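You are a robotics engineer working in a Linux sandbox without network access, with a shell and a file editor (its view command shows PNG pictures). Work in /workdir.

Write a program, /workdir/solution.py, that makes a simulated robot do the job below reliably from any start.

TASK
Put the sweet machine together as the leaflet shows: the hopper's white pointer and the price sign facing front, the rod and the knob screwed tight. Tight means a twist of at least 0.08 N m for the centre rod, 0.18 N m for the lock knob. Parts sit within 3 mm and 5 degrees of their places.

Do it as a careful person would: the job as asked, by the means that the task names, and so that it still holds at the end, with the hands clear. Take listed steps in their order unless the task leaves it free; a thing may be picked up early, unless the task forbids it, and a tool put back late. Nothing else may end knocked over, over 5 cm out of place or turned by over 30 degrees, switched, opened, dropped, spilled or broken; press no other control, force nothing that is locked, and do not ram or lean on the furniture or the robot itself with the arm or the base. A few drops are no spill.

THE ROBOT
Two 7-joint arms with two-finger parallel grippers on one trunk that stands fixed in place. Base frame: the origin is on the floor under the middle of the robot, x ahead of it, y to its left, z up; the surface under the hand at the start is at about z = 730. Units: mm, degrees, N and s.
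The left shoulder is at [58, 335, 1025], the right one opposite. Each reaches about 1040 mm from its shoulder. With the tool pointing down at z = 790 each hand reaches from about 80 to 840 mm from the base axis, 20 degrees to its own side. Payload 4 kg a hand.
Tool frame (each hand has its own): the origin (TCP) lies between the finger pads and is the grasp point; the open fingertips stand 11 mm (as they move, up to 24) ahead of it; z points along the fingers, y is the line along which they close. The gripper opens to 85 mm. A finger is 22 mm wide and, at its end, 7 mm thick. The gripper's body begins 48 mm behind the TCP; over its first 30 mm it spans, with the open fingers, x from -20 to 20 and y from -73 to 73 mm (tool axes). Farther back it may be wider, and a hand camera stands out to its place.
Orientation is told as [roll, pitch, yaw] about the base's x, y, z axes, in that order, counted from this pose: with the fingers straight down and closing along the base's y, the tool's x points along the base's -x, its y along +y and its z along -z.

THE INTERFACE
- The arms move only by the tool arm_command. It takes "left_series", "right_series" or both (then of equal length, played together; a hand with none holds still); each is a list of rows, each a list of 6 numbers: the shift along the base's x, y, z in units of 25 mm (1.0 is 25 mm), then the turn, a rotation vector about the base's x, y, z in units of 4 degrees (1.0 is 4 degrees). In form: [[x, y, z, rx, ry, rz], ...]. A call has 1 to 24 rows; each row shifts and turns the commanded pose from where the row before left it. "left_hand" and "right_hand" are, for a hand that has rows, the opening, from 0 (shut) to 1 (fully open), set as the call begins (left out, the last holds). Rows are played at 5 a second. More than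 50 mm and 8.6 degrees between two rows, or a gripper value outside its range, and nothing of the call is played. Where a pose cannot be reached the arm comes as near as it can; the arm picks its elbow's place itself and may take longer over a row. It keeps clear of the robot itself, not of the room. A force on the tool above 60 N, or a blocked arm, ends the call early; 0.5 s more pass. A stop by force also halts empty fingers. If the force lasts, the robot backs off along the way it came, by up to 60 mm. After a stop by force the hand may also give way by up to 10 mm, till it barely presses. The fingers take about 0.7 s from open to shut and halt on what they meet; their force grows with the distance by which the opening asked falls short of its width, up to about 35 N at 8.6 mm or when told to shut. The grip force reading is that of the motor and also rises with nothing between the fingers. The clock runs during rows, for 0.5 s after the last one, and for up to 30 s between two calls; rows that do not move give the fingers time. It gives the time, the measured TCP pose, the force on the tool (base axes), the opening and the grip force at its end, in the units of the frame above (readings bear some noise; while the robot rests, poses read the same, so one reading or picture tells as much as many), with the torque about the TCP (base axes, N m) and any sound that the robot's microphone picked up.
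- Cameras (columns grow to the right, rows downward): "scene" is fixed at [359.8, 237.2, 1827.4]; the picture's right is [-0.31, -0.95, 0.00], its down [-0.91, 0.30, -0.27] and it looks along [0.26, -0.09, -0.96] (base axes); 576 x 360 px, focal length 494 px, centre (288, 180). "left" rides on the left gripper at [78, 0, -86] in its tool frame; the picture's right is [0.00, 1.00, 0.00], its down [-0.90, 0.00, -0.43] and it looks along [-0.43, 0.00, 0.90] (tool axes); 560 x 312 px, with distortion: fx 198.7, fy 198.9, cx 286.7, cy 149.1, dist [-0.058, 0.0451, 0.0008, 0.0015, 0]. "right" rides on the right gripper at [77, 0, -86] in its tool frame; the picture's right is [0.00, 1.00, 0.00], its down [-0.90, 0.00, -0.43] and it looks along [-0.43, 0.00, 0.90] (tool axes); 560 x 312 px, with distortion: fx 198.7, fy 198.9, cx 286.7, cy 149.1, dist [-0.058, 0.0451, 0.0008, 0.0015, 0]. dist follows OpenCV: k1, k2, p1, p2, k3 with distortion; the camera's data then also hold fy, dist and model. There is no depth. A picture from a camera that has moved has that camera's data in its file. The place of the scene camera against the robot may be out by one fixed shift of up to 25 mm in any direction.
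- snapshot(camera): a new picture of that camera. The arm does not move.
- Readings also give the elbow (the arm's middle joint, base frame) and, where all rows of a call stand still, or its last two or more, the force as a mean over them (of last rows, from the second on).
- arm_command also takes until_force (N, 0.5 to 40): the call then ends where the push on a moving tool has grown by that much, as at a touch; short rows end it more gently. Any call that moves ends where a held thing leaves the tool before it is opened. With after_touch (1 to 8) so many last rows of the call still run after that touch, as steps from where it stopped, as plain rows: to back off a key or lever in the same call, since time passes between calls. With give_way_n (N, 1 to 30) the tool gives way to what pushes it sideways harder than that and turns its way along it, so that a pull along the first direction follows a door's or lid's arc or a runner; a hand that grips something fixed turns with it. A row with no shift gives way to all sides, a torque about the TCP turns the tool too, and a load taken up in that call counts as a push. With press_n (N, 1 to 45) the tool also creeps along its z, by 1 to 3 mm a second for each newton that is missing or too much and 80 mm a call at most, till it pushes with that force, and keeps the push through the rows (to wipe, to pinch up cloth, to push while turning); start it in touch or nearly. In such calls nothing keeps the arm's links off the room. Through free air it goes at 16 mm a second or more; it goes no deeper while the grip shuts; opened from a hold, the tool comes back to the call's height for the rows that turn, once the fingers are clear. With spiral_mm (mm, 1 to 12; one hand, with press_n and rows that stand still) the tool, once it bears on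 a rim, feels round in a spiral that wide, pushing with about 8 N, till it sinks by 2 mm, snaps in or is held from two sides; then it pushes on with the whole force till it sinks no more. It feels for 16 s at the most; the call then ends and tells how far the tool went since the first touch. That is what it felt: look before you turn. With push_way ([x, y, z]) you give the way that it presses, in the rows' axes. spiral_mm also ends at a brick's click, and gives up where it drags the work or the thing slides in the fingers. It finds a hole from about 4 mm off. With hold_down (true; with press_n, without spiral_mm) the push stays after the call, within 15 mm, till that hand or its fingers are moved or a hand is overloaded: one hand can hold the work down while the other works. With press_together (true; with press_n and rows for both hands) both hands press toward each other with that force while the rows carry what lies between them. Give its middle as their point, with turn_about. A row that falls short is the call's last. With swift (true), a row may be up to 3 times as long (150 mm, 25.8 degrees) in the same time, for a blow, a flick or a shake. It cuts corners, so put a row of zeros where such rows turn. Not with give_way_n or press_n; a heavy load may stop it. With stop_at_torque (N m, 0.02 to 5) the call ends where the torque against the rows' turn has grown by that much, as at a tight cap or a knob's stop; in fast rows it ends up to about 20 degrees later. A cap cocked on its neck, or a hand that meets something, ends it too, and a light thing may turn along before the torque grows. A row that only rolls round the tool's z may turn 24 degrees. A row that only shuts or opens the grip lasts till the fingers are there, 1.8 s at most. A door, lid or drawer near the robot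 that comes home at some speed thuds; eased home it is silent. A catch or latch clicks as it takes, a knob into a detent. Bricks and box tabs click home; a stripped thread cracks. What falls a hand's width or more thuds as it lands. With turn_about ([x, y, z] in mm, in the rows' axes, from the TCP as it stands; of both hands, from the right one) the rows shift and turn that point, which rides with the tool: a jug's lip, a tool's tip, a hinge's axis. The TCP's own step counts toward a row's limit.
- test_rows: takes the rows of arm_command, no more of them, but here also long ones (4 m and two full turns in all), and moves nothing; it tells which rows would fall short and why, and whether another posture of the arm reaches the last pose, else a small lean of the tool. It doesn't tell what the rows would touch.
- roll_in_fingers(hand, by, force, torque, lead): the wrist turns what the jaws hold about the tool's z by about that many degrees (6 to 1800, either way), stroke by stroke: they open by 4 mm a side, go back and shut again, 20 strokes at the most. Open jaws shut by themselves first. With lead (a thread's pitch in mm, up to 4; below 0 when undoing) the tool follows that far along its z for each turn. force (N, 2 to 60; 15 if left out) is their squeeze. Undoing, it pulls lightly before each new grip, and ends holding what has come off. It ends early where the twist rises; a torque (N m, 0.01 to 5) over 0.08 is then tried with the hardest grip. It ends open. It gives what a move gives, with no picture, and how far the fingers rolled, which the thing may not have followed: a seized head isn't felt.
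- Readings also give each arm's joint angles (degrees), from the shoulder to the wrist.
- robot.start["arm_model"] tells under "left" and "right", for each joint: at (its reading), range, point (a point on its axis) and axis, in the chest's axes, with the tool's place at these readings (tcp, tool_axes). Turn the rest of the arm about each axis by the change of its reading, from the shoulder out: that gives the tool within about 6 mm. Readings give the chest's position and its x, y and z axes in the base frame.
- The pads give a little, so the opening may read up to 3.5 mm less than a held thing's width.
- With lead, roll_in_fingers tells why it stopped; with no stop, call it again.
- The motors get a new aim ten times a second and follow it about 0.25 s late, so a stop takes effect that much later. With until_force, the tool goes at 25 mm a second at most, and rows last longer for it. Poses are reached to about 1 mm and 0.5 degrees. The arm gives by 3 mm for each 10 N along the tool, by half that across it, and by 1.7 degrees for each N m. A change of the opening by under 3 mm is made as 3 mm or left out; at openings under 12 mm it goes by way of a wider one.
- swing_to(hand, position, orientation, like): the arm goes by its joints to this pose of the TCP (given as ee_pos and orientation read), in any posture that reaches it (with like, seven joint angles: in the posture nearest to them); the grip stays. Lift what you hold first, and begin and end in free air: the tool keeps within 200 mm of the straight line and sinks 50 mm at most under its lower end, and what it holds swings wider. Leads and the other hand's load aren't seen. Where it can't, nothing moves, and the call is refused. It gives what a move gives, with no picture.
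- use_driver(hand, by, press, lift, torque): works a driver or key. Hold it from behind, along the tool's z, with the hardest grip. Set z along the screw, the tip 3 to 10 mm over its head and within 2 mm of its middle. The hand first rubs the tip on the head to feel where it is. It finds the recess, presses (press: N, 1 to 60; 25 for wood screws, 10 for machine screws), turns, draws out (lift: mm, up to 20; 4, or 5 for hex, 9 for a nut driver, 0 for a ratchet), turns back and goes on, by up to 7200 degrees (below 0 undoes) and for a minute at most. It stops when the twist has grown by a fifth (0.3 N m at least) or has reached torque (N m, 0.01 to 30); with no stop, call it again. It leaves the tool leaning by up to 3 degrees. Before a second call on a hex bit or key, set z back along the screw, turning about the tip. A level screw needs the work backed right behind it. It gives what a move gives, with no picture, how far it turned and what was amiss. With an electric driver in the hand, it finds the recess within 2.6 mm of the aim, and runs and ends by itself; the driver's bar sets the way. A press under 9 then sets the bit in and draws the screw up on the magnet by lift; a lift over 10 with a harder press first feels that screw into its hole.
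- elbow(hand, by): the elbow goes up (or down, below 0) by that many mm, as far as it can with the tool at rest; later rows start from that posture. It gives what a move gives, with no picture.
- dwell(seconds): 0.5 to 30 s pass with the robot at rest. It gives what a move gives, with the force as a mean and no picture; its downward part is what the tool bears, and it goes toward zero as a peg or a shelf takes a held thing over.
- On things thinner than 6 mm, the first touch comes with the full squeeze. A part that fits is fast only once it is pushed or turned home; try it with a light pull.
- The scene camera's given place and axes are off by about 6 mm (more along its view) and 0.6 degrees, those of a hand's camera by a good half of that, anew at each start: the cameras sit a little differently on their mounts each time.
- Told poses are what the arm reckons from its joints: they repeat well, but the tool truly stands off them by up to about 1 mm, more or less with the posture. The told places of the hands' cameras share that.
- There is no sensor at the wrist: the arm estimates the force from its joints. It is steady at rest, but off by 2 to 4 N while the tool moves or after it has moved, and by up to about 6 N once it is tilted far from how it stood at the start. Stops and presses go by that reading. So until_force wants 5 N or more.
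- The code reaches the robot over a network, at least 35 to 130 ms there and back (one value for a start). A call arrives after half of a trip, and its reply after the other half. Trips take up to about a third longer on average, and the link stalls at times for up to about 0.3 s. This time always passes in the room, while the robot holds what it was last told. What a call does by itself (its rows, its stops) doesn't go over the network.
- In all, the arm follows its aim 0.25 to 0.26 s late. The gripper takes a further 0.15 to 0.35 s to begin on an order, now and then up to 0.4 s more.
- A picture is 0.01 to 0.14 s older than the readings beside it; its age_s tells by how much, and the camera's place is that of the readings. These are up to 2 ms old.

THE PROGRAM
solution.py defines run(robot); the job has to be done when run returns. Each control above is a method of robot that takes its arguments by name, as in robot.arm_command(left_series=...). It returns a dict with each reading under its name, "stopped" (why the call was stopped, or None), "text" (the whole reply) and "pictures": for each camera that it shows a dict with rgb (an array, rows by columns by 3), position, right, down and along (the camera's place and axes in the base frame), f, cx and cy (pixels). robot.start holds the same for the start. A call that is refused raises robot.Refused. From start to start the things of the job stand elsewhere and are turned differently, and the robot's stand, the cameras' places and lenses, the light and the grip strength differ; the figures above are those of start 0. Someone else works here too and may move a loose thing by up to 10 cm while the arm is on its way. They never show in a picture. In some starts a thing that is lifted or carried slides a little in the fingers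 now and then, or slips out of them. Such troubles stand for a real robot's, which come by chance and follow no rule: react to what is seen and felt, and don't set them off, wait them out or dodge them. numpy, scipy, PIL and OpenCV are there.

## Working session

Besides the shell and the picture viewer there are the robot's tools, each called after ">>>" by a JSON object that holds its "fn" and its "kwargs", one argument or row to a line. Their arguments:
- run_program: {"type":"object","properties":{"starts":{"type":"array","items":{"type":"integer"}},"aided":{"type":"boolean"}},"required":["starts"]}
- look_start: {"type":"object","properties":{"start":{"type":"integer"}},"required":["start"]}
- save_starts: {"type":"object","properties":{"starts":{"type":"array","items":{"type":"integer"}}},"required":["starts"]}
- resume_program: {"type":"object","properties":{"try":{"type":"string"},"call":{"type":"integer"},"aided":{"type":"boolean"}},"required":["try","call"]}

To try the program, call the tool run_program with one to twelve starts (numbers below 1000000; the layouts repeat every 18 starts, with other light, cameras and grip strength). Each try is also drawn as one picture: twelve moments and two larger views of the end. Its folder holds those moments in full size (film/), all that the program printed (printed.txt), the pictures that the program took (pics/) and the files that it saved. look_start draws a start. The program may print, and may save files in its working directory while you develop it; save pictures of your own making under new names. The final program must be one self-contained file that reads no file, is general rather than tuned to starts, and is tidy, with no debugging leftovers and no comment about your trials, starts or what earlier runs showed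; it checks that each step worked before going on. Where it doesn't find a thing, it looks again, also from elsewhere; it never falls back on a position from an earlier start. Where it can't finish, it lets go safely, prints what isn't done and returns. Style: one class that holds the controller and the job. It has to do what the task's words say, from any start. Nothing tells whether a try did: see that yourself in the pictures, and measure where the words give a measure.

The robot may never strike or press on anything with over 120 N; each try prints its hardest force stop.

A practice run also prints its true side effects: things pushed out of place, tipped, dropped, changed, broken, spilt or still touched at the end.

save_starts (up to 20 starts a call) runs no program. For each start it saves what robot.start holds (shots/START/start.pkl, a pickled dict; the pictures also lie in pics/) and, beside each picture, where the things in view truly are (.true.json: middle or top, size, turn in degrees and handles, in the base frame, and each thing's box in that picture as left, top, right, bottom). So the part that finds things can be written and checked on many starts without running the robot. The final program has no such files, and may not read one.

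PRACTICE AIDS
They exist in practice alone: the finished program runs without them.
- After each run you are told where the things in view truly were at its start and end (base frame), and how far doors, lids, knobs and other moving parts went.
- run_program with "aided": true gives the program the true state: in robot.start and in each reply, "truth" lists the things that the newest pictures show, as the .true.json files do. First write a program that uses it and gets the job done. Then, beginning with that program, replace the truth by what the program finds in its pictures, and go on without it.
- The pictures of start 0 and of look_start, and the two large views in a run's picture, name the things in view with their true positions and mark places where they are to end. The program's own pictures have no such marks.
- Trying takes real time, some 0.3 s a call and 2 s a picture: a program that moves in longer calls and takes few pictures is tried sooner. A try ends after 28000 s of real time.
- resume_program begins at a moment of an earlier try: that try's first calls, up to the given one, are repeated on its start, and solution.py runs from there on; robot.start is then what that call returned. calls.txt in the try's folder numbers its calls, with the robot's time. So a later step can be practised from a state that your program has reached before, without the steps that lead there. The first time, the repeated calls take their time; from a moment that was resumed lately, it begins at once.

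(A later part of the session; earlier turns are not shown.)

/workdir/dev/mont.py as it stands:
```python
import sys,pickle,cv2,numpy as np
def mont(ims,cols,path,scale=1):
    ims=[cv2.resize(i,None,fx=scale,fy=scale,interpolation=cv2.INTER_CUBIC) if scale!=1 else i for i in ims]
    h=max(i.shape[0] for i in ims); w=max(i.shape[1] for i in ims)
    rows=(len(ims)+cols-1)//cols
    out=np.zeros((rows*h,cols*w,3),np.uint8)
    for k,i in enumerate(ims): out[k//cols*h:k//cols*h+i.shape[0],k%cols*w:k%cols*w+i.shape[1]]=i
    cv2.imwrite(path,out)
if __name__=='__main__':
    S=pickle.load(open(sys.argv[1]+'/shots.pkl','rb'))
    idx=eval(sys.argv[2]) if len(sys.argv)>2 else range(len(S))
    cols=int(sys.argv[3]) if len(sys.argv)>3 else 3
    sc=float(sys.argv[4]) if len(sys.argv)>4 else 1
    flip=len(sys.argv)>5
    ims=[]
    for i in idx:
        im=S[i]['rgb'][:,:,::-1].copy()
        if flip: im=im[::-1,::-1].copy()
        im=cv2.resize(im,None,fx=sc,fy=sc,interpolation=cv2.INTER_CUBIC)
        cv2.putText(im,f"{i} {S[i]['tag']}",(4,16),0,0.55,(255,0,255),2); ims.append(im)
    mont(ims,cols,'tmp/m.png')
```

```bash
cd /workdir; cat dev/d_parts.py dev/e_plan.py
```

```text
# ---------------------------------------------------------------- the parts
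# A part's frame stands as in the finished machine: z up from its underside, the front toward -y.

TABLE = 730.0
STANDOFF = 80.0
LIFT = 40.0
HOVER = 10.0
ALL_ROUND = range(0, 360, 15)


def base_solids():
    solids = [box(-55, 55, -106.5, 55.5, 0, 12), tube(0, 4, 10, 139), tube(0, 2.8, 139, 150),
              tube(25.3, 27.2, 10, 14, (0, -76.6)), box(58, 116.5, -62, -52, 0, 20), box(58, 116.5, -48.2, -38, 0, 20),
              box(58, 61.5, -52, -48.2, 0, 20), box(113.3, 116.5, -52, -48.2, 0, 20)]
    for side in (-1, 1):
        solids.append(box(side * 41, side * 46, -46.3, 46.3, 10, 95))
        for end in (-1, 1):
            solids += [box(side * 28.5, side * 41, end * 43.3, end * 46.3, 10, 95),
                       box(side * 33.2, side * 41, end * 38.7, end * 43.3, 10, 95),
                       box(side * 28.5, side * 41, end * 35.7, end * 38.7, 10, 95)]
    return solids


def block_solids():
    steps = [(-95, -82), (-78, -32), (-28, 18), (22, 35)]
    return [box(-40, 40, -95, 95, 0, 7), tube(9, 15, 7, 27, (0, 73))] + [box(-40, 40, a, b, 7, 18) for a, b in steps]


def plate(width, height):
    return box(-width / 2, width / 2, -1.5, 1.5, 0, height)


def grasps(point, width, leans, headings, bite=8.0, spare=10.0, ledge=0.0, sunk=True, cost=0.0):
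    """Ways to take a part. The fingers close along y, turned by a heading, and lean about that line.

    With sunk, the point's z is the lowest that the fingers get; else the pads reach past it by bite.
    ledge is the height over the table at which the machine stops the fingers.
    """
    found = []
    for lean, facing in itertools.product(leans, headings):
        depth = bite * np.cos(np.radians(lean)) + 11 * abs(np.sin(np.radians(lean)))
        centre = np.add(point, depth * UP * sunk)
        pose = turn("z", facing) @ shift(*centre) @ turn("y", lean) @ DOWN @ shift(z=bite - fingertip(width))
        found.append(Record(pose=pose, width=width, opening=min(width + 2 * spare, 85.0), lowest=centre[2] - depth,
                            ledge=ledge, cost=cost + (lean / 25) ** 2 * sunk))
    return found


def round_grasps(width, lowest, most=30, **more):
    return grasps((0, 0, lowest), width, range(-most, most + 1, 5), ALL_ROUND, **more)


def wall_grasps(inner, outer, lowest, most, **more):
    return [grasp for side in (-1, 1) for grasp in grasps(
        (0, side * (inner + outer - 1.4) / 2, lowest), outer - inner + 1.4, range(-most, most + 1, 5), ALL_ROUND, **more)]


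def edge_grasps(height):
    """A plate by its side edges: at its top to set it in, at its middle to turn it over."""
    return (grasps((0, 0, height - 17), 65, range(-40, 41, 5), (90, 270), ledge=95)
            + grasps((0, 0, height / 2), 65, [*range(-130, -44, 5), *range(45, 131, 5)], (90, 270),
                     bite=5, ledge=np.inf, sunk=False))


def part(solids, seat, entry, holds, turns=(0,), rests=(0,), glassy=False, torque=None):
    """seat is its place in the base's frame; entry how far over that it first meets the machine.

    turns are the turns about z that are as good as the seat, rests the tilts about x at which it lies still.
    """
    body = shape(solids, glassy=glassy)
    corners = np.vstack([solid.corners for solid in solids])
    middle = (body.low + body.high) / 2
    lying = []
    for tilt in rests:
        tilted = turn("x", tilt) @ shift(*-middle)
        lying.append(shift(z=TABLE - apply(tilted, corners)[:, 2].min()) @ tilted)
    return Record(body=body, seat=seat, entry=entry, grasps=holds, turns=turns, rests=lying, middle=middle,
                  torque=torque)


def catalogue():
    """The parts in the leaflet's order."""
    hexagon = [(8.08 * np.cos(a), 8.08 * np.sin(a)) for a in np.radians(range(0, 360, 60))]
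    thin = dict(bite=5, spare=7)
    spout = dict(bite=5, spare=6, ledge=50, sunk=False)
    return {
        "catch dish": part(
            [tube(0, 24, 0, 3), tube(21, 24, 3, 14)], shift(0, -76.6, 12), 4,
            round_grasps(48, 5.5, 15, bite=6, spare=7), ALL_ROUND),
        "coin box": part(
            [plate(65, 81), box(-26, 26, -31.5, -28.5, 0, 40), box(-26, -23, -28.5, -1.5, 0, 40),
             box(23, 26, -28.5, -1.5, 0, 40), box(-23, 23, -28.5, -1.5, 0, 3)], shift(0, 41, 12), 83,
            grasps((0, 0, 66), 65, range(-40, 41, 5), (90, 270), ledge=95)),
        "chute plate": part(
            [plate(65, 38), box(-13.5, 13.5, -24.5, -1.5, 19.5, 22), box(-13.5, 13.5, -24.5, -1.5, 33.5, 36),
             box(-13.5, -11, -24.5, -1.5, 22, 33.5), box(11, 13.5, -24.5, -1.5, 22, 33.5)], shift(0, -41, 12), 83,
            edge_grasps(38) + grasps((-16, 0, 28), 27, range(-130, -39, 5), (90,), **spout)
            + grasps((16, 0, 28), 27, range(40, 131, 5), (270,), **spout),
            rests=(40.3, -90)),
        "price sign": part(
            [plate(50, 62)], shift(87.4, -50.1, 8), 12,
            grasps((0, 0, 44), 3, range(-30, 31, 5), (0, 180), bite=10)),
        "coin plate": part(
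            [plate(65, 42), box(-16, 16, -15.5, -1.5, 16.7, 22.7)], shift(0, -41, 50), 45,
            edge_grasps(42), rests=(52.5, 126, 90)),
        "hopper": part(
            [tube(4.3, 10, 0, 6), box(-50, 50, -50, 50, 6, 12), tube(38, 42, 12, 41),
             prism([(-11, -50), (0, -64), (11, -50)], 6, 12)], shift(z=89), 61,
            wall_grasps(38, 42, 20, 30, spare=7)),
        "dosing wheel": part(
            [tube(4.3, 36, 0, 10.7), tube(4.3, 11, 10.7, 22)], shift(z=101), 49,
            round_grasps(22, 12, 35, bite=6, spare=7), (0, 120, 240)),
        "stirrer": part(
            [tube(4.3, 11, 0, 16), box(-33, -10, -2, 2, 0, 4.4), box(10, 33, -2, 2, 0, 4.4),
             box(-2, 2, -33, -10, 0, 4.4), box(-2, 2, 10, 33, 0, 4.4)], shift(z=123), 27,
            round_grasps(22, 5.5, bite=6, spare=7), (0, 90, 180, 270)),
        "large ring": part(
            [tube(43, 50, 0, 16)], shift(z=101), 49, wall_grasps(43, 50, 9, 10, ledge=131, **thin), ALL_ROUND),
        "centre rod": part(
            [prism(hexagon, 0, 72.5), tube(0, 2.8, 72.5, 105)], shift(z=140.5), 10,
            grasps((0, 0, 45), 14, range(-30, 31, 5), range(0, 360, 60), bite=14, spare=8), ALL_ROUND, torque=0.17),
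        "globe": part(
            [tube(43, 46.5, 0, 12), lathe([(43, 12), (46.5, 12), (56, 28), (52, 28)]),
             lathe([(52, 28), (56, 28), (59, 42), (55, 42)]), lathe([(55, 42), (59, 42), (56, 60), (52, 60)]),
             lathe([(52, 60), (56, 60), (46, 80), (33, 80)]), tube(33, 37.5, 80, 95)], shift(z=116.7), 129,
            round_grasps(75, 83, 20), ALL_ROUND, glassy=True),
        "small ring": part(
            [tube(38.2, 44, 0, 14)], shift(z=200), 46, wall_grasps(38.2, 44, 7.5, 10, ledge=212, **thin), ALL_ROUND),
        "domed lid": part(
            [tube(3.5, 30, 0, 6), lathe([(3.5, 6), (44, 6), (44, 8.6), (15.6, 17), (3.5, 17)]),
             tube(3.5, 15.6, 17, 27)], shift(z=207.5), 38, round_grasps(31.2, 18, bite=6, spare=7), ALL_ROUND),
        "lock knob": part(
            [tube(0, 14.8, 0, 20)], shift(z=234.5), 11, round_grasps(29.6, 3, 30, spare=7), ALL_ROUND, torque=0.3),
    }


# ---------------------------------------------------------------- reaching and planning


def make_arm(model, chest):
    shoulder, elbow, wrist = np.array(model["point"])[[1, 3, 5]]
    return Record(shoulder=shoulder + chest, upper=norm(elbow - shoulder), fore=norm(wrist - elbow),
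                  hand=norm(np.array(model["tcp"]) - wrist),
                  roll_sign=-np.sign(np.dot(model["axis"][6], model["tool_axes"][2])))


def posture(arm, poses):
    """With the elbow up: the wrist's distance from the shoulder, its bearing, its bend and the hand's roll."""
    pointing = poses[..., :3, 2]
    span = poses[..., :3, 3] - arm.hand * pointing - arm.shoulder
    reach = norm(span)
    along = np.minimum((reach ** 2 + arm.upper ** 2 - arm.fore ** 2) / (2 * reach), arm.upper)[..., None]
    above = np.cross(unit(span), unit(np.cross(UP, span)))
    forearm = unit(span - along * unit(span) - np.sqrt(arm.upper ** 2 - along ** 2) * above)
    hinge = np.cross(forearm, pointing)
    bend = np.arctan2(norm(hinge), (forearm * pointing).sum(-1))
    roll = np.arctan2((poses[..., :3, 0] * hinge).sum(-1), -(poses[..., :3, 1] * hinge).sum(-1))
    return reach, np.degrees(np.arctan2(span[..., 1], span[..., 0])), np.degrees(bend), np.degrees(roll)


def strain(arm, poses, rolling=True):
    """How near the poses are to the arm's limits: 0 at ease, infinite out of reach."""
    reach, bearing, bend, roll = posture(arm, poses)
    total = 0.0
    for value, easy, limit in ((reach, 680, 727), (-reach, -330, -270), (bend, 95, 114), (-bend, -30, -12),
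                               (np.abs(roll) * rolling, 125, 166), (np.abs(bearing), 80, 110)):
        share = np.maximum(value - easy, 0) / (limit - easy)
        total = total + np.where(share > 1, np.inf, 2 * share ** 2)
    return total


def within_reach(arm, pose, reach=715.0):
    """The pose, drawn level toward the shoulder as far as the arm needs."""
    span = pose[:3, 3] - arm.hand * pose[:3, 2] - arm.shoulder
    excess = norm(span[:2]) - np.sqrt(max(reach ** 2 - span[2] ** 2, 0))
    return shift(*-unit(span[:2]) * max(excess, 0)) @ pose


def to_coordinates(arm, pose, roll=None):
    """Position, lean and turn of the tool, the turn counted as the last joint makes it."""
    _, bearing, _, usual = posture(arm, pose)
    lean = unit(np.cross(-UP, pose[:3, 2]))[:2] * np.degrees(np.arccos(np.clip(-pose[2, 2], -1, 1)))
    wound = bearing + 180 + (usual if roll is None else roll)
    facing = heading(-(twist([0, 0, 0, *-lean, 0]) @ pose)[:2, 0])
    return np.r_[pose[:3, 3], lean, wound + wrap(facing - wound)]


def from_coordinates(values):
    return twist([*values[:5], 0]) @ turn("z", values[5]) @ DOWN


def sweep(corners, step=40.0, angle=8.0):
    """Poses along the straight lines between coordinates."""
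    poses = []
    for a, b in zip(corners, corners[1:]):
        count = int(np.ceil(max(norm((b - a)[:3]) / step, norm((b - a)[3:]) / angle)))
        poses += [from_coordinates(a + (b - a) * (k + 1) / count) for k in range(count)]
    return poses


def room(bodies, obstacles, enough=20.0):
    """The least gap between any of the placed bodies and the obstacles or the table."""
    gap = enough
    for body, pose in bodies:
        points = apply(pose, body.points)
        low, high = points.min(0), points.max(0)
        gap = min(gap, low[2] - TABLE)
        for other, where in obstacles:
            centre = apply(where, (other.low + other.high) / 2)
            if norm(centre - np.clip(centre, low, high)) < norm(other.high - other.low) / 2 + gap:
                gap = clearance(body, pose, other, where, gap)
    return gap


def route(arm, start, roll, end, load, obstacles):
    """A way of the tool from start to end that keeps its load, (body, pose in the tool), clear."""
    first, last = to_coordinates(arm, start, roll), to_coordinates(arm, end)

    def gap_at(pose):
        return room([(body, pose @ offset) for body, offset in load], obstacles, 30.0)

    at_ends = gap_at(start), gap_at(end)
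    best = None
    for detour, height in itertools.product((0, 150), range(0, 401, 50)):
        corners = [first]
        for share, values in ((0, first), (0.5, (first + last) / 2), (1, last)):
            raised = np.r_[values[0] - detour * (share == 0.5), values[1], max(values[2], TABLE + height), values[3:]]
            raised[:3] = within_reach(arm, from_coordinates(raised), 722)[:3, 3]
            corners.append(raised)
        corners.append(last)
        poses = sweep(corners, 15.0, 6.0)
        if not poses:
            return []
        if np.isinf(strain(arm, np.array(poses), rolling=False)).any():
            continue
        worst = np.inf
        for pose in poses:
            wanted = min(25.0, *(gap - 1 + max(norm((pose - there)[:2, 3]) - 5, 0) / 3
                                 for gap, there in zip(at_ends, (start, end))))
            worst = min(worst, gap_at(pose) - wanted)
            if worst < -15:
                break
        if worst >= 0:
            return sweep(corners)
        if worst >= -15 and (best is None or worst > best[0]):
            best = worst, corners
    return sweep(best[1]) if best else None


def cheapest_chain(taking, leaving, goals, legs=3):
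    """The cheapest carries from place 0 to a goal, as (from, way, to); costs are by place and way."""
    arrival = np.r_[0.0, np.full(len(taking) - 1, np.inf)]
    steps, best = [], (np.inf, None, None)
    for leg in range(legs):
        holding = arrival[:, None] + taking
        options = holding.min(0) + leaving + 6.0
        arrival = options.min(1)
        steps.append((holding.argmin(0), options.argmin(1)))
        goal = goals[arrival[goals].argmin()]
        if arrival[goal] < best[0]:
            best = arrival[goal], leg, goal
        if best[0] < 6.0 * (leg + 2):
            break
    if best[1] is None:
        return None
    chain, place = [], best[2]
    for sources, ways in steps[best[1]::-1]:
        chain.insert(0, (sources[ways[place]], ways[place], place))
        place = chain[0][0]
    return chain


def plan(arms, part, pose, seat, spots, obstacles, hands=("left", "right")):
    """The first carry of the best plan that brings the part to its seat, if need be by way of free spots."""
    ways = [(hand, grasp) for hand in hands for grasp in part.grasps]
    facings = ALL_ROUND if len(part.turns) < len(ALL_ROUND) else (0,)
    places = [pose] + [seat @ turn("z", angle) for angle in part.turns]
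    goals = np.arange(1, len(places))
    places += [shift(*spot) @ turn("z", angle) @ rest for spot in spots for angle in facings for rest in part.rests[:2]]
    tools = np.array(places)[:, None] @ np.array([grasp.pose for _, grasp in ways])
    drops = np.array([max(grasp.ledge + 1.5 - part.seat[2, 3] - grasp.lowest, 0) for _, grasp in ways])
    tools[goals, :, 2, 3] += np.minimum(drops, part.entry)
    raised, drawn_back = tools.copy(), tools @ shift(z=-STANDOFF)
    raised[..., 2, 3] += LIFT
    raised[goals, :, 2, 3] += part.entry + HOVER - LIFT - np.minimum(drops, part.entry)
    leaning = np.degrees(np.arccos(np.clip(-tools[..., 2, 2], -1, 1)))
    leaving = np.where(leaning > 48, np.inf, (leaning / 25) ** 2 + (leaning / 38) ** 6)
    taking = np.zeros_like(leaving)
    for hand in hands:
        own = np.array([way[0] == hand for way in ways])
        leaving[:, own] += np.maximum(strain(arms[hand], tools[:, own]), strain(arms[hand], raised[:, own]))
        taking[:, own] = strain(arms[hand], drawn_back[:, own]) / 2
    taking += leaving
    if part.torque:
        for angle, hand in itertools.product((-65, 65), hands):
            own = np.ix_(goals, [way[0] == hand for way in ways])
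            leaving[own] += strain(arms[hand], shift(z=6) @ about(seat[:3, 3], angle) @ tools[own]) / 2
    taking[goals], leaving[0] = np.inf, np.inf
    leaving[goals] += np.where(np.isinf(drops), np.inf, [grasp.cost for _, grasp in ways])
    same = np.unique(np.round(tools[..., :3, 1:] @ [100, 37, 1] + 0.123, 1).reshape(-1, 3), axis=0,
                     return_inverse=True)[1].reshape(taking.shape)
    checked = set()
    while chain := cheapest_chain(taking, leaving, goals):
        fresh = [(place, way) for source, way, target in chain for place in (source, target)
                 if same[place, way] not in checked]
        if not fresh:
            _, way, target = chain[0]
            return Record(hand=ways[way][0], grasp=ways[way][1], target=places[target], final=target in goals,
                          drop=drops[way] if target in goals else 0.0, legs=len(chain))
        place, way = fresh[0]
        grasp, tool = ways[way][1], tools[place, way]
        bodies = [(gripper_shape(round(grasp.opening)), there) for there in (tool, raised[place, way])]
        bodies += [(gripper_shape(round(grasp.width)), tool), (gripper_shape(85), drawn_back[place, way]),
                   (gripper_shape(round(grasp.opening)), tool @ shift(z=-30))]
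        gap = room(bodies, obstacles, 8.0)
        twins = same == same[place, way]
        checked.add(same[place, way])
        for costs in (taking, leaving):
            costs[twins] += np.inf if gap < 1 else 3 * (1 - gap / 8) ** 2
    return None
```

```bash
cd /workdir; cat dev/g_ctl.py dev/x_phys.py dev/x_run.py; cat dev/build.sh
```

```text
# ---------------------------------------------------------------- the robot and the job

HANDS = ("left", "right")
CAMERA = np.array([77.5, 0.0, -86.0])
SIGHT = unit([-0.31, 0.0, 0.95])


class Trouble(Exception):
    """A step did not work."""


class Assembler:
    def __init__(self, robot):
        self.robot = robot
        self.state = dict(robot.start)
        self.arms = {hand: make_arm(robot.start["arm_model"][hand], robot.start["chest position"]) for hand in HANDS}
        self.aims = {hand: self.tool(hand) for hand in HANDS}
        self.cameras = {hand: Record(error=np.zeros(7)) for hand in HANDS}
        self.parts = catalogue()
        self.bodies = {name: part.body for name, part in self.parts.items()}
        self.bodies.update(base=shape(base_solids()), block=shape(block_solids()))
        self.poses = {}
        self.seated = {}
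        self.held = None
        self.working = None

    # ------------------------------------------------------------ moving

    def call(self, control, **arguments):
        reply = getattr(self.robot, control)(**arguments)
        self.state.update(reply)
        return reply

    def tool(self, hand):
        pose = shift(*self.state[hand + "_ee_pos"])
        pose[:3, :3] = Rotation.from_euler("xyz", self.state[hand + "_orientation"], degrees=True).as_matrix()
        return pose @ DOWN

    def opening(self, hand):
        return self.state[hand + "_opening"]

    def play(self, hand, poses, opening=None, **options):
        """Takes the tool through the poses; gives why it stopped early, if it did."""
        rows = [(difference(a, b) / [25, 25, 25, 4, 4, 4]).tolist() for a, b in zip([self.aims[hand]] + poses, poses)]
        if opening is not None:
            options[hand + "_hand"] = float(np.clip(opening / 85, 0, 1))
        size = int(np.ceil(len(rows) / np.ceil(len(rows) / 24))) if rows else 1
        for first in range(0, len(rows), size):
            reply = self.call("arm_command", **{hand + "_series": rows[first:first + size]}, **options)
            self.aims[hand] = poses[min(first + size, len(rows)) - 1]
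            if reply["stopped"] or "press_n" in options:
                self.aims[hand] = self.tool(hand)
                return reply["stopped"]
            if any("out of reach" in key for key in reply):
                self.aims[hand] = self.tool(hand)
                return "fell short"
        return None

    def glide(self, hand, target, step=30.0, angle=6.0, **options):
        start = self.aims[hand]
        change = difference(start, target)
        count = max(1, int(np.ceil(max(norm(change[:3]) / step, norm(change[3:]) / angle))))
        poses = []
        for share in np.arange(1, count + 1) / count:
            pose = twist(change * share)
            pose[:3, :3] = pose[:3, :3] @ start[:3, :3]
            poses.append(shift(*start[:3, 3]) @ pose)
        return self.play(hand, poses, **options)

    def rest(self, hand):
        """Lets the arm come to rest and counts further moves from where it truly stands."""
        self.call("dwell", seconds=0.5)
        self.aims[hand] = self.tool(hand)

    def settle(self, hand, target, within=0.4):
        """Brings the tool onto a near target in free air, as exactly as it goes."""
        for _ in range(4):
            error = difference(self.tool(hand), target)
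            if norm(error[:3]) < within and norm(error[3:]) < within:
                return
            self.glide(hand, target, step=10)
            self.rest(hand)

    def grip(self, hand, opening):
        self.play(hand, [self.aims[hand]], opening)
        return self.opening(hand)

    def obstacles(self, without=None):
        return [(self.bodies[name], self.pose_of(name)) for name in [*self.poses, *self.seated] if name != without]

    def pose_of(self, name):
        return self.poses["base"] @ self.seated[name] if name in self.seated else self.poses[name]

    def travel(self, hand, target, opening=None):
        """Goes to the target through free air, with the other arm out of the way."""
        if self.working not in (None, hand):
            self.park(self.working)
        self.working = hand
        for attempt in range(3):
            load = [(gripper_shape(round(self.opening(hand))), np.eye(4))]
            if self.held and self.held.hand == hand:
                load.append((self.bodies[self.held.name], self.held.offset))
            roll = self.state[hand + "_joint angles"][6] * self.arms[hand].roll_sign
            poses = route(self.arms[hand], self.aims[hand], roll, target, load, self.obstacles())
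            if poses is None:
                raise Trouble("no free way for the " + hand + " hand")
            stop = self.play(hand, poses + [target], opening)
            if stop not in (None, "fell short"):
                raise Trouble(stop)
            if stop or abs(self.state[hand + "_joint angles"][2]) > 40:
                self.call("elbow", hand=hand, by=200)
            if stop is None:
                return
            self.aims[hand] = self.tool(hand)
        raise Trouble("the " + hand + " hand does not get there")

    def park(self, hand):
        self.working = None
        side = np.sign(self.arms[hand].shoulder[1])
        self.travel(hand, shift(420, side * 520, TABLE + 330) @ turn("z", 180 + side * 27) @ DOWN, 85)
        self.working = None

    # ------------------------------------------------------------ looking

    def look(self, hand):
        self.rest(hand)
        view = make_view(self.call("snapshot", camera=hand)["pictures"][hand], self.cameras[hand])
        view.tool, view.gripper = self.tool(hand), gripper_shape(round(self.opening(hand)))
        return view

    def viewpoints(self, hand, point, span):
        """Free tool poses that show the point from about that far, one for each side, the easiest first."""
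        found, obstacles = [], self.obstacles()
        for facing in range(0, 360, 30):
            poses = np.array([shift(*point) @ turn("z", facing) @ turn("y", lean) @ DOWN
                              @ shift(*-(CAMERA + (span + more) * SIGHT))
                              for more in (0, 40, 80) for lean in range(-20, 51, 10)])
            leaning = np.degrees(np.arccos(np.clip(-poses[:, 2, 2], -1, 1)))
            costs = strain(self.arms[hand], poses) + (leaning / 30) ** 2 + np.repeat([0, 1, 2], 8)
            for cost, pose in sorted(zip(costs, poses), key=lambda pair: pair[0]):
                if np.isfinite(cost) and room([(gripper_shape(85), pose)], obstacles, 30.0) >= 30:
                    found.append(Record(cost=cost, pose=pose, facing=facing))
                    break
        return sorted(found, key=lambda viewpoint: viewpoint.cost)

    def free_spots(self, name):
        """Places on the table, among where the parts lay, with room for this part."""
        grid = np.array(list(itertools.product(range(250, 850, 15), range(-600, 600, 15), [TABLE + 4])), float)
        grid = grid[[cv2.pointPolygonTest(self.table, point[:2], True) > 10 for point in grid]]
        body = self.bodies[name]
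        free = np.min([distance(other.solids, apply(inverse(pose), grid)) for other, pose in self.obstacles(name)], 0)
        free -= norm((body.high - body.low)[:2]) / 2
        spots = []
        for _ in range(4):
            best = np.argmax(np.minimum(free, 70) - norm(grid[:, :2] - [500, -50]) / 20)
            if free[best] < 20:
                break
            spots.append(grid[best, :2])
            free[norm(grid - grid[best]) < 120] = -np.inf
        return spots

    def swing_of(self, hand, axis):
        """The turns about the axis, from the tool's pose, between which the hand can go; a multiple of 60 apart."""
        tool, load, obstacles = self.tool(hand), gripper_shape(50), self.obstacles()
        ends = []
        for way in (-10, 10):
            angle = 0
            while abs(angle) < 300:
                pose = about(axis, angle + way) @ tool
                if strain(self.arms[hand], pose) > 2.6 or room([(load, shift(z=8) @ pose)], obstacles, 5.0) < 3:
                    break
                angle += way
            ends.append(angle)
        stroke = min((ends[1] - ends[0]) // 60 * 60, 240)
        if not stroke:
            raise Trouble("no room to turn")
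        first = np.clip(stroke / 2, ends[0] + stroke, ends[1])
        return first, first - stroke

    def turn_hand(self, hand, start, axis, angles, sink=0.0, step=8.0, **options):
        """Turns the tool, from its start pose, between two angles about the upright axis."""
        count = max(1, int(np.ceil(abs(angles[1] - angles[0]) / step)))
        return self.play(hand, [shift(z=-sink * share) @ about(axis, angles[0] + (angles[1] - angles[0]) * share) @ start
                                for share in np.arange(1, count + 1) / count], **options)


import pickle, os
class Dev(Assembler):
    def __init__(s, robot):
        s.shots=[]; s.ncall=0; s.T={}
        if 'arm_model' not in robot.start: robot.start['arm_model']=pickle.load(open('/workdir/shots/0/start.pkl','rb'))['arm_model']
        if 'left_ee_pos' not in robot.start: robot.start.update(robot.dwell(seconds=0.5))
        Assembler.__init__(s,robot)
        s.take_truth(robot.start)
    def take_truth(s,r):
        for t in r.get('truth') or []: s.T[{'sweet machine base':'base','parts block':'block'}.get(t['name'],t['name'])]=t
    def call(s,control,**a):
        r=Assembler.call(s,control,**a); s.ncall+=1
        if control=='snapshot': s.take_truth(r)
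        h=a.get('hand') or a.get('camera') or ('left' if 'left_series' in a else 'right')
        extra={k:v for k,v in r.items() if not k.startswith(('left_','right_','chest')) and k not in('text','pictures','truth','t','stopped','taken') and 'joints allow' not in k}
        opts={k:v for k,v in a.items() if not k.endswith('series')}
        if control not in('snapshot','dwell'):
            print(f"   #{s.ncall} t={s.state['t']} {control} n={len(a.get(h+'_series',[]))} {opts} -> {s.state[h+'_ee_pos']} F{s.state[h+'_contact_force']} M{s.state[h+'_moment']} o={s.state[h+'_opening']} q={[int(x) for x in s.state[h+'_joint angles']]} {(r['stopped'] or '')[:90]} {({k:v for k,v in extra.items() if not k.startswith('stop')}) or ''}")
        s.reply=r
        return r
    def look(s,hand,tag=''):
        v=Assembler.look(s,hand)
        pic=dict(s.reply['pictures'][hand]); pic.update(cam=hand,tag=tag,truth=s.reply.get('truth'),state={k:v for k,v in s.state.items() if k not in('pictures','text','truth','arm_model')},
            poses=dict(s.poses),seated=dict(s.seated),held=s.held and dict(vars(s.held),grasp=None),call=s.ncall)
        s.shots.append(pic); pickle.dump(s.shots,open('shots.pkl','wb'))
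        return v
    def tpose(s,n):
        t=s.T[n]; b=s.bodies[n]; tilt=t['tilt']
        if n=='chute plate' and tilt==90: tilt=-90
        return shift(*t['centre'])@turn('z',t['yaw'])@turn('x',tilt)@shift(*-(b.low+b.high)/2)
    def rel(s,n):
        t=s.T[n]; p=s.parts[n]; B=s.poses['base']
        return f"{n}: off {np.round(apply(inverse(B@p.seat),t['centre'])-p.middle,1)} yaw {wrap(t['yaw']-heading(B[:2,0])):.0f} tilt {t['tilt']}"
    def begin(s):
        for n in s.bodies: s.poses[n]=s.tpose(n)
        s.bodies['leaflet']=shape([prism([(0,0),(193,0),(140,265)],-210,210,np.array([[1,0,0,0],[0,0,1,0],[0,1,0,0],[0,0,0,1.]]))],spacing=10)
        s.poses['leaflet']=shift(s.poses['base'][0,3]+100,s.poses['base'][1,3]+20,730)
        s.table=cv2.convexHull(np.array([s.poses[n][:2,3] for n in s.parts],np.float32))
        for h in HANDS:
            pic=dict(s.robot.start['pictures'][h]); pic.update(cam=h,tag='start',truth=s.robot.start.get('truth'),state={k:v for k,v in s.state.items() if k not in('pictures','text','truth','arm_model')}); s.shots.append(pic)
        s.park('right')
        for h in HANDS:
            sg=1 if h=='left' else -1
            for x,y in((650,560),(480,420),(650,260),(480,100)):
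                s.travel(h,within_reach(s.arms[h],shift(x,sg*y,TABLE)@turn('z',90*sg)@turn('y',18)@DOWN@shift(*-(CAMERA+430*SIGHT)))); s.look(h,'survey')
            vs=s.viewpoints(h,apply(s.poses['base'],[20,-25,40]),260); chosen=[vs[0]]
            for _ in range(3): chosen.append(max(vs,key=lambda v:min(abs(wrap(v.facing-c.facing)) for c in chosen)-8*v.cost))
            chosen.sort(key=lambda v:to_coordinates(s.arms[h],v.pose)[5])
            for v in chosen: s.travel(h,v.pose); s.look(h,'cal')
    def carry(s,name):
        p=s.parts[name]
        r=plan(s.arms,p,s.poses[name],s.poses['base']@p.seat,s.free_spots(name),s.obstacles(name))
        h,g=r.hand,r.grasp
        print('PLAN',name,h,'legs',r.legs,'drop',r.drop,'call',s.ncall)
        s.travel(h,s.poses[name]@g.pose@shift(z=-STANDOFF),85)
        s.look(h,'hover '+name); s.poses[name]=s.tpose(name)
        if p.turns is ALL_ROUND and name!='centre rod': s.poses[name]=shift(*s.poses[name][:3,3])@turn('z',s.yaw0)
        at=s.poses[name]@g.pose
        s.grip(h,g.opening); s.glide(h,at@shift(z=-25)); s.rest(h)
        s.glide(h,at,step=5,until_force=10)
        s.rest(h); s.settle(h,at,0.7)
        if abs(s.grip(h,0)-g.width)>4: raise Trouble('grip')
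        s.held=Record(name=name,hand=h,offset=inverse(g.pose),grasp=g); del s.poses[name]
        s.glide(h,shift(z=LIFT)@at,step=10)
        s.look(h,'lifted '+name); print('  inhand truth',s.T[name]['centre'],s.T[name]['yaw'],s.T[name]['tilt'],'expected',np.round(apply(s.tool(h)@s.held.offset,p.middle),1))
        rise=p.entry if r.final else 20
        goal=r.target@g.pose
        s.travel(h,shift(z=rise+HOVER)@goal)
        s.look(h,'over '+name)
        if s.opening(h)<g.width-4: print('LOST',name,s.T[name]); raise Trouble('lost')
        err=np.array(s.T[name]['centre'])-apply(s.tool(h)@s.held.offset,p.middle); print('  err',np.round(err,1),s.T[name]['yaw'],s.T[name]['tilt'],'want yaw',round(heading(r.target[:2,0])))
        goal=shift(*-err)@goal
        if r.final: s.insert(h,name,goal,r.drop)
        else: s.glide(h,shift(z=6)@goal,step=10); s.glide(h,shift(z=-2)@goal,step=1,until_force=6)
        if r.final and name in('centre rod','lock knob'): s.screw(h,name)
        s.grip(h,g.opening); s.held=None
        if r.final: s.glide(h,shift(z=max(rise-r.drop,25)+HOVER)@s.aims[h],step=15); s.seated[name]=inverse(s.poses['base'])@r.target
        else: s.glide(h,s.aims[h]@shift(z=-50),step=15); s.poses[name]=r.target
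        s.look(h,'after '+name)
        if r.final: print('  RESULT',s.rel(name),'base',s.T['base']['centre'],s.T['base']['yaw'])
        else: print('  staged',s.T[name]['centre'],s.T[name]['yaw'],s.T[name]['tilt'],'want',np.round(apply(r.target,p.middle),1),round(heading(r.target[:2,0])))
        return r.final
    def insert(s,h,name,goal,drop):
        p=s.parts[name]; end=shift(z=drop)@goal
        s.settle(h,shift(z=p.entry+4)@goal)
        if name in('centre rod','lock knob'):
            for k in range(3):
                s.glide(h,end,step=1,until_force=6); left=s.tool(h)[2,3]-end[2,3]; print('  left',left)
                if left<p.entry-2: return
                s.play(h,[s.aims[h]]*2,press_n=8,spiral_mm=3,push_way=[0,0,-1]); end[:2,3]=s.aims[h][:2,3]
            raise Trouble('stuck')
        for k in range(4):
            stop=s.glide(h,shift(z=-2*(drop==0))@end,step=2.5,until_force=7)
            left=s.tool(h)[2,3]-end[2,3]; print('  left',round(left,1))
            if left<2.5: return
            s.look(h,'stuck '+name); print('  stuck',s.rel(name))
            s.play(h,[s.aims[h]]*2,press_n=9,spiral_mm=3,push_way=[0,0,-1])
            end[:2,3]=s.aims[h][:2,3]
        raise Trouble('stuck')
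    def screw(s,h,name):
        s.look(h,'on '+name); print('  on',s.rel(name))
        p=s.parts[name]; g=s.held.grasp
        start=shift(z=-0.6)@s.tool(h); axis=(start@s.held.offset)[:3,3]
        first,last=s.swing_of(h,axis); print('  swing',first,last)
        s.turn_hand(h,start,axis,(0,first)); total=0
        while total<3000:
            sink=(first-last)/360
            stop=s.turn_hand(h,start,axis,(first,last),sink,stop_at_torque=p.torque)
            if stop:
                now=first-(heading((about(axis,first)@start)[:2,1])-heading(s.tool(h)[:2,1])+10)%360+10
                print('  stopped at',total+first-now); s.look(h,'screwed '+name); print(s.rel(name),s.T['base']['yaw'])
                s.probe(h,name,axis)
                return
            total+=first-last; start=shift(z=-sink)@start
            s.grip(h,g.width+12); s.turn_hand(h,start,axis,(last,first),step=20,swift=True); s.rest(h); s.settle(h,about(axis,first)@start,0.8); s.grip(h,0)
        raise Trouble('never tight')
    def probe(s,h,name,axis):
        for k in range(4):
            s.turn_hand(h,s.aims[h],axis,(0,-2)); s.rest(h); print('   probe',s.state[h+'_orientation'],s.state[h+'_moment'],s.opening(h))
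        s.look(h,'probed '+name); print(s.rel(name),s.T['base']['yaw'])
    def save(s):
        pickle.dump({k:getattr(s,k) for k in('poses','seated','aims','working','table','cameras','T','ncall','held')}|{'leaflet':s.bodies['leaflet'],'arms':s.arms},open(f'state{s.ncall}.pkl','wb')); print('SAVED',s.ncall)
    def restore(s,path):
        d=pickle.load(open(path,'rb')); s.bodies['leaflet']=d.pop('leaflet'); vars(s).update(d)
    def job(s,names):
        for name in names:
            while name not in s.seated:
                s.save(); s.yaw0=heading(s.poses[name][:2,0]); s.carry(name)
        s.save()

def probe(s,h,name,axis):
    for k in range(14):
        s.turn_hand(h,s.aims[h],axis,(0,-2)); s.rest(h); print('   probe',s.state[h+'_orientation'],s.state[h+'_moment'],s.opening(h))
        if k%3==1: s.look(h,'probed '+name); print(s.rel(name),s.T['base']['yaw'],s.rel('centre rod'),s.rel('domed lid'))
Dev.probe=probe
def run(robot):
    np.set_printoptions(suppress=True)
    d=Dev(robot); d.restore('/workdir/runs/011_start1/state409.pkl')
    for h in HANDS: d.aims[h]=d.tool(h)
    for n in('small ring','domed lid','centre rod'): d.seated[n]=d.parts[n].seat
    p=d.parts['lock knob']; p.grasps=[g for g in p.grasps if abs(g.pose[2,2])<0.95]
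    d.job(list(d.parts))
#!/bin/bash
cd /workdir/dev; cat a_geom.py b_vision.py c_grip.py d_parts.py e_plan.py g_ctl.py "$@" > ../solution.py
```

```bash
cd /workdir; head -n 30 runs/013_start1/printed.txt | cut -c1-250; echo; grep -n "rod" runs/011_start1/printed.txt | head -40 | cut -c1-220; ls runs/013_start1; cat tmp/p.py; cat dev/tools.py
```

```text
SAVED 409
PLAN lock knob right legs 1 drop 0 call 409
   #410 t=778.3 arm_command n=13 {'right_hand': 1.0} -> [461.4, -85.2, 1030.3] F[-0.7, -1.9, -1.0] M[0.23, -0.09, 0.06] o=85.3 q=[45, 21, 8, 84, 10, 72, -39]  
   #411 t=781.3 arm_command n=12 {'right_hand': 1.0} -> [397.2, -88.0, 833.7] F[0.6, -0.7, 0.3] M[0.06, 0.12, 0.13] o=85.3 q=[61, 32, 15, 112, 18, 37, -106]  
   #414 t=783.8 arm_command n=1 {'right_hand': 0.5129411764705882} -> [397.4, -87.9, 834.1] F[0.7, -0.7, 0.3] M[0.07, 0.13, 0.13] o=44.1 q=[61, 32, 15, 112, 18, 37, -106]  
   #415 t=784.7 arm_command n=2 {} -> [412.4, -102.2, 782.5] F[-0.5, -0.1, 0.3] M[-0.03, -0.12, 0.09] o=44.1 q=[58, 39, 16, 114, 19, 28, -106]  
   #417 t=787.5 arm_command n=6 {'until_force': 10} -> [418.8, -107.1, 758.1] F[-1.0, 0.8, 1.6] M[-0.17, -0.1, 0.14] o=44.1 q=[58, 42, 17, 114, 20, 24, -106]  
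   #419 t=789.3 arm_command n=1 {} -> [417.6, -107.3, 759.9] F[-0.1, 0.3, 0.9] M[-0.12, -0.04, 0.13] o=44.1 q=[58, 42, 17, 115, 20, 24, -107]  
   #421 t=791.2 arm_command n=1 {} -> [418.2, -107.8, 758.4] F[-0.6, 0.4, 0.0] M[-0.24, -0.1, 0.15] o=44.1 q=[57, 42, 17, 114, 19, 24, -106]  
   #423 t=793.0 arm_command n=1 {} -> [418.0, -106.7, 759.7] F[-1.5, 0.4, -0.3] M[-0.21, -0.26, 0.17] o=44.1 q=[58, 42, 17, 115, 20, 24, -106]  
   #425 t=794.8 arm_command n=1 {} -> [418.3, -108.2, 758.6] F[-1.8, 1.2, 0.4] M[-0.26, -0.31, 0.11] o=44.1 q=[58, 42, 17, 115, 19, 24, -106]  
   #427 t=797.7 arm_command n=1 {'right_hand': 0.0} -> [418.3, -107.9, 758.9] F[-1.8, 1.2, 0.4] M[-0.27, -0.3, 0.11] o=29.9 q=[58, 42, 17, 115, 19, 24, -106]  
   #428 t=799.3 arm_command n=5 {} -> [418.5, -106.9, 799.4] F[0.6, 0.3, -1.6] M[-0.16, 0.01, 0.11] o=29.9 q=[58, 37, 17, 114, 19, 30, -104]  
  inhand truth [422.0, -110.0, 780.0] -73.0 0 expected [ 422.4 -110.9  779.8]
   #431 t=805.5 arm_command n=22 {} -> [587.7, -79.0, 1014.4] F[0.7, 0.4, -0.7] M[-0.21, -0.12, 0.14] o=29.6 q=[12, 28, -10, 78, -8, 58, 41]  
  err [-0.5 -0.5  0.5] 19.0 0 want yaw 29
   #434 t=807.4 arm_command n=1 {} -> [587.7, -78.9, 1007.9] F[-0.1, 1.1, -0.4] M[-0.3, -0.11, 0.12] o=29.6 q=[11, 28, -10, 79, -8, 56, 42]  
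   #436 t=811.7 arm_command n=15 {'until_force': 6} -> [587.8, -79.6, 999.4] F[1.5, 0.6, 1.1] M[-0.28, 0.1, 0.08] o=29.6 q=[11, 29, -11, 80, -8, 55, 42] stopped in row 13 (right hand): the force on the tool changed by as much as was asked; the 
  left 6.32796031435646
  on lock knob: off [ 0.3 -0.   6.5] yaw 111 tilt 0
  swing 90.0 -150.0
   #439 t=815.8 arm_command n=12 {} -> [594.7, -78.1, 999.7] F[-3.3, -2.4, 1.6] M[-0.09, -0.18, -0.05] o=29.3 q=[10, 56, -28, 31, 6, 106, 120]  
   #440 t=819.8 arm_command n=15 {'stop_at_torque': 0.3} -> [585.9, -77.9, 999.2] F[1.4, -3.5, -0.1] M[-0.21, -0.12, 0.15] o=29.3 q=[25, 26, 0, 85, -1, 49, 5]  
   #441 t=823.3 arm_command n=15 {'stop_at_torque': 0.3} -> [590.4, -70.5, 998.7] F[-1.7, -4.9, 1.0] M[-0.05, -0.12, 0.12] o=29.3 q=[44, 53, 35, 37, -9, 102, -111]  
   #442 t=824.8 arm_command n=1 {'right_hand': 0.4894117647058824} -> [590.3, -70.5, 998.5] F[-1.0, -1.6, -0.8] M[0.17, -0.22, 0.05] o=41.5 q=[44, 53, 35, 37, -9, 102, -112]  
   #443 t=829.9 arm_command n=12 {'swift': True} -> [594.6, -76.9, 997.9] F[-0.6, -1.0, -0.1] M[0.02, -0.16, -0.13] o=41.2 q=[10, 57, -31, 31, 9, 106, 119]  
   #445 t=832.1 arm_command n=1 {'right_hand': 0.0} -> [594.5, -78.0, 998.8] F[-1.4, -2.8, 0.2] M[-0.07, 0.03, -0.11] o=29.3 q=[10, 57, -31, 31, 9, 106, 119]  
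   #446 t=836.9 arm_command n=15 {'stop_at_torque': 0.3} -> [586.1, -78.0, 998.5] F[-1.4, -3.5, 0.0] M[-0.16, -0.02, 0.1] o=29.3 q=[22, 26, -2, 85, 0, 48, 4]  
   #447 t=840.5 arm_command n=15 {'stop_at_torque': 0.3} -> [590.5, -70.6, 997.9] F[-3.5, -4.9, -1.5] M[0.11, -0.13, 0.18] o=29.3 q=[43, 53, 31, 37, -6, 101, -113]  
   #448 t=842.1 arm_command n=1 {'right_hand': 0.4894117647058824} -> [590.4, -70.7, 997.8] F[-0.7, -1.0, -1.5] M[0.1, -0.22, 0.17] o=41.5 q=[43, 53, 31, 37, -6, 102, -113]  

2:PLAN centre rod right legs 1 drop 0 call 297
24:  before release centre rod: off [ 0.3 -0.   7.5] yaw 0 tilt 0
49:centre rod: off [ 0.3 -0.   5.5] yaw 0 tilt 0 {'name': 'sweet machine base', 'centre': [564.0, -105.0, 805.0], 'size': [172.0, 162.0, 150.0], 'yaw': -91.0, 'tilt': 0, 'foot_top_z': [730.0, 880.0]}
74:centre rod: off [ 0.3 -0.   3.5] yaw -1 tilt 0 {'name': 'sweet machine base', 'centre': [564.0, -105.0, 805.0], 'size': [172.0, 162.0, 150.0], 'yaw': -91.0, 'tilt': 0, 'foot_top_z': [730.0, 880.0]}
100:centre rod: off [ 0.3 -0.   1.5] yaw 8 tilt 0 {'name': 'sweet machine base', 'centre': [564.0, -105.0, 805.0], 'size': [172.0, 162.0, 150.0], 'yaw': -91.0, 'tilt': 0, 'foot_top_z': [730.0, 880.0]}
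105:  RESULT centre rod: off [ 0.3 -0.   1.5] yaw 8 tilt 0 base [564.0, -105.0, 805.0] -91.0
calls.txt
film
film.png
pics
printed.txt
shots.pkl
solution.py
state409.pkl
state515.pkl
import sys,json,time; sys.path.insert(0,'dev'); import tools; tools.load('c_grip','d_parts','e_plan'); from tools import *
PARTS=catalogue()
BASE=shape(base_solids()); BLOCK=shape(block_solids())
def tpose(t,mid):
    tilt=t['tilt']
    if t['name']=='chute plate' and tilt==90: tilt=-90
    if t['name']=='chute plate' and tilt==38: tilt=40.3
    return shift(*t['centre'])@turn('z',t['yaw'])@turn('x',tilt)@shift(*-mid)
def truth(s):
    T={}
    for c in ['scene','left','right']:
        for t in json.load(open(f'shots/{s}/pics/000_{c}.true.json'))['things']: T[t['name']]=t
    return T
from scipy.spatial import Delaunay
for s in (eval(sys.argv[1]) if len(sys.argv)>1 else range(18)):
    T=truth(s); st=pickle.load(open(f'shots/{s}/start.pkl','rb'))
    arms={h:make_arm(st['arm_model'][h],st['chest position']) for h in('left','right')}
    B=tpose(T['sweet machine base'],(BASE.low+BASE.high)/2); K=tpose(T['parts block'],(BLOCK.low+BLOCK.high)/2)
    poses={n:tpose(T[n],p.middle) for n,p in PARTS.items()}
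    hull=Delaunay([q[:2,3] for q in poses.values()])
    print('start',s,np.round(B[:2,3]),T['sweet machine base']['yaw'])
    for n,p in PARTS.items():
        for leg in range(4):
            obs=[(BASE,B),(BLOCK,K)]+[(PARTS[m].body,q) for m,q in poses.items() if m!=n]
            G=np.array([(x,y,TABLE+5) for x in range(300,800,15) for y in range(-550,450,15)],float); G=G[hull.find_simplex(G[:,:2])>=0]
            free=np.min([distance(b.solids,apply(inverse(q),G)) for b,q in obs],0)-norm((p.body.high-p.body.low)[:2])/2
            spots=[]
            for _ in range(4):
                i=np.argmax(np.minimum(free,70)-norm(G[:,:2]-[480,-100])/20)
                if free[i]<20: break
                spots.append(G[i,:2]); free[norm(G-G[i])<120]=0
            t0=time.time(); r=plan(arms,p,poses[n],B@p.seat,spots,obs); dt=time.time()-t0
            if r is None: print('  ',n,'NO PLAN',round(dt,1)); break
            a=poses[n]@r.grasp.pose; b=shift(z=r.drop)@r.target@r.grasp.pose
            f=lambda x:(round(np.degrees(np.arccos(min(1,-x[2,2])))),*[int(v) for v in np.array(posture(arms[r.hand],x))[[0,2,3]]])
            if r.legs>1 or leg>0 or f(a)[0]>0 or f(b)[0]>0 or dt>3: print('  ',n,r.hand,'legs',r.legs,f(a),f(b),'drop',round(r.drop),np.round(r.target[:2,3]),round(dt,1))
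            poses[n]=r.target
            if r.final: break
        poses[n]=B@p.seat
import pickle,sys,os
sys.path.insert(0,'/workdir/dev')
from mont import mont
def load(*names):
    for n in names: exec(compile(open(f'/workdir/dev/{n}.py').read(),n,'exec'),globals())
load('a_geom','b_vision')
def tool_pose(state,h):
    T=shift(*state[h+'_ee_pos']); T[:3,:3]=Rotation.from_euler('xyz',state[h+'_orientation'],degrees=True).as_matrix(); return T@DOWN
def views(run,cams=None):
    S=pickle.load(open(f'/workdir/runs/{run}/shots.pkl','rb'))
    cams=cams if cams is not None else {h:Record(error=np.zeros(7)) for h in('left','right','scene')}
    V=[]
    for s in S:
        v=make_view(s,cams[s['cam']]); v.tag=s['tag']; v.truth={t['name']:t for t in s['truth'] or []}; v.hand=s['cam']; v.state=s['state']
        if s['cam']!='scene':
            v.tool=tool_pose(s['state'],s['cam']); v.opening=s['state'][s['cam']+'_opening']
            if 'gripper_shape' in globals(): v.gripper=gripper_shape(round(v.opening))
        V.append(v)
    return V,cams
def overlay(v,items,sc=4,pad=12,crop=True,gamma=0.75,size=None):
    px=[project(v,apply(p,visible_edges(v,b,p,bl)[0])) for b,p,bl in items]
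    allp=np.vstack(px)
    im=(255*(v.rgb[:,:,::-1]/255)**gamma).astype(np.uint8)
    lo=np.zeros(2,int); hi=np.array(im.shape[1::-1])
    if crop and len(allp):
        lo=np.maximum(allp.min(0)-pad,0).astype(int); hi=np.minimum(allp.max(0)+pad,hi).astype(int)
    if size: sc=size/(hi-lo).max()
    im=cv2.resize(im[lo[1]:hi[1],lo[0]:hi[0]],None,fx=sc,fy=sc,interpolation=cv2.INTER_CUBIC)
    cols=[(0,255,0),(255,0,255),(255,255,0),(0,165,255),(255,0,0),(0,0,255)]
    for k,P in enumerate(px):
        for p in ((P-lo+0.5)*sc-0.5): cv2.circle(im,(int(p[0]*8),int(p[1]*8)),8,cols[k%6],-1,cv2.LINE_AA,3)
    return im
def ortho(v,T,xr,yr,res=4,grid=10,gamma=0.75):
    X,Y=np.meshgrid(np.arange(xr[0],xr[1],1/res),np.arange(yr[1],yr[0],-1/res))
    px=project(v,apply(T,np.stack([X,Y,0*X],-1))).astype('f4')
    im=cv2.remap(v.rgb[:,:,::-1].copy(),px,None,cv2.INTER_CUBIC)
    im=(255*(np.clip(im,0,255)/255)**gamma).astype(np.uint8)
    if grid:
        for x in range(int(np.ceil(xr[0]/grid))*grid,int(xr[1]),grid):
            cv2.putText(im,str(x),(int((x-xr[0])*res)-8,10),0,0.33,(255,0,0),1)
            for y in range(int(np.ceil(yr[0]/grid))*grid,int(yr[1]),grid):
                cv2.drawMarker(im,(int((x-xr[0])*res),int((yr[1]-y)*res)),(0,255,0),cv2.MARKER_CROSS,5)
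        for y in range(int(np.ceil(yr[0]/grid))*grid,int(yr[1]),grid): cv2.putText(im,str(y),(0,int((yr[1]-y)*res)+4),0,0.33,(255,0,0),1)
    return im
```

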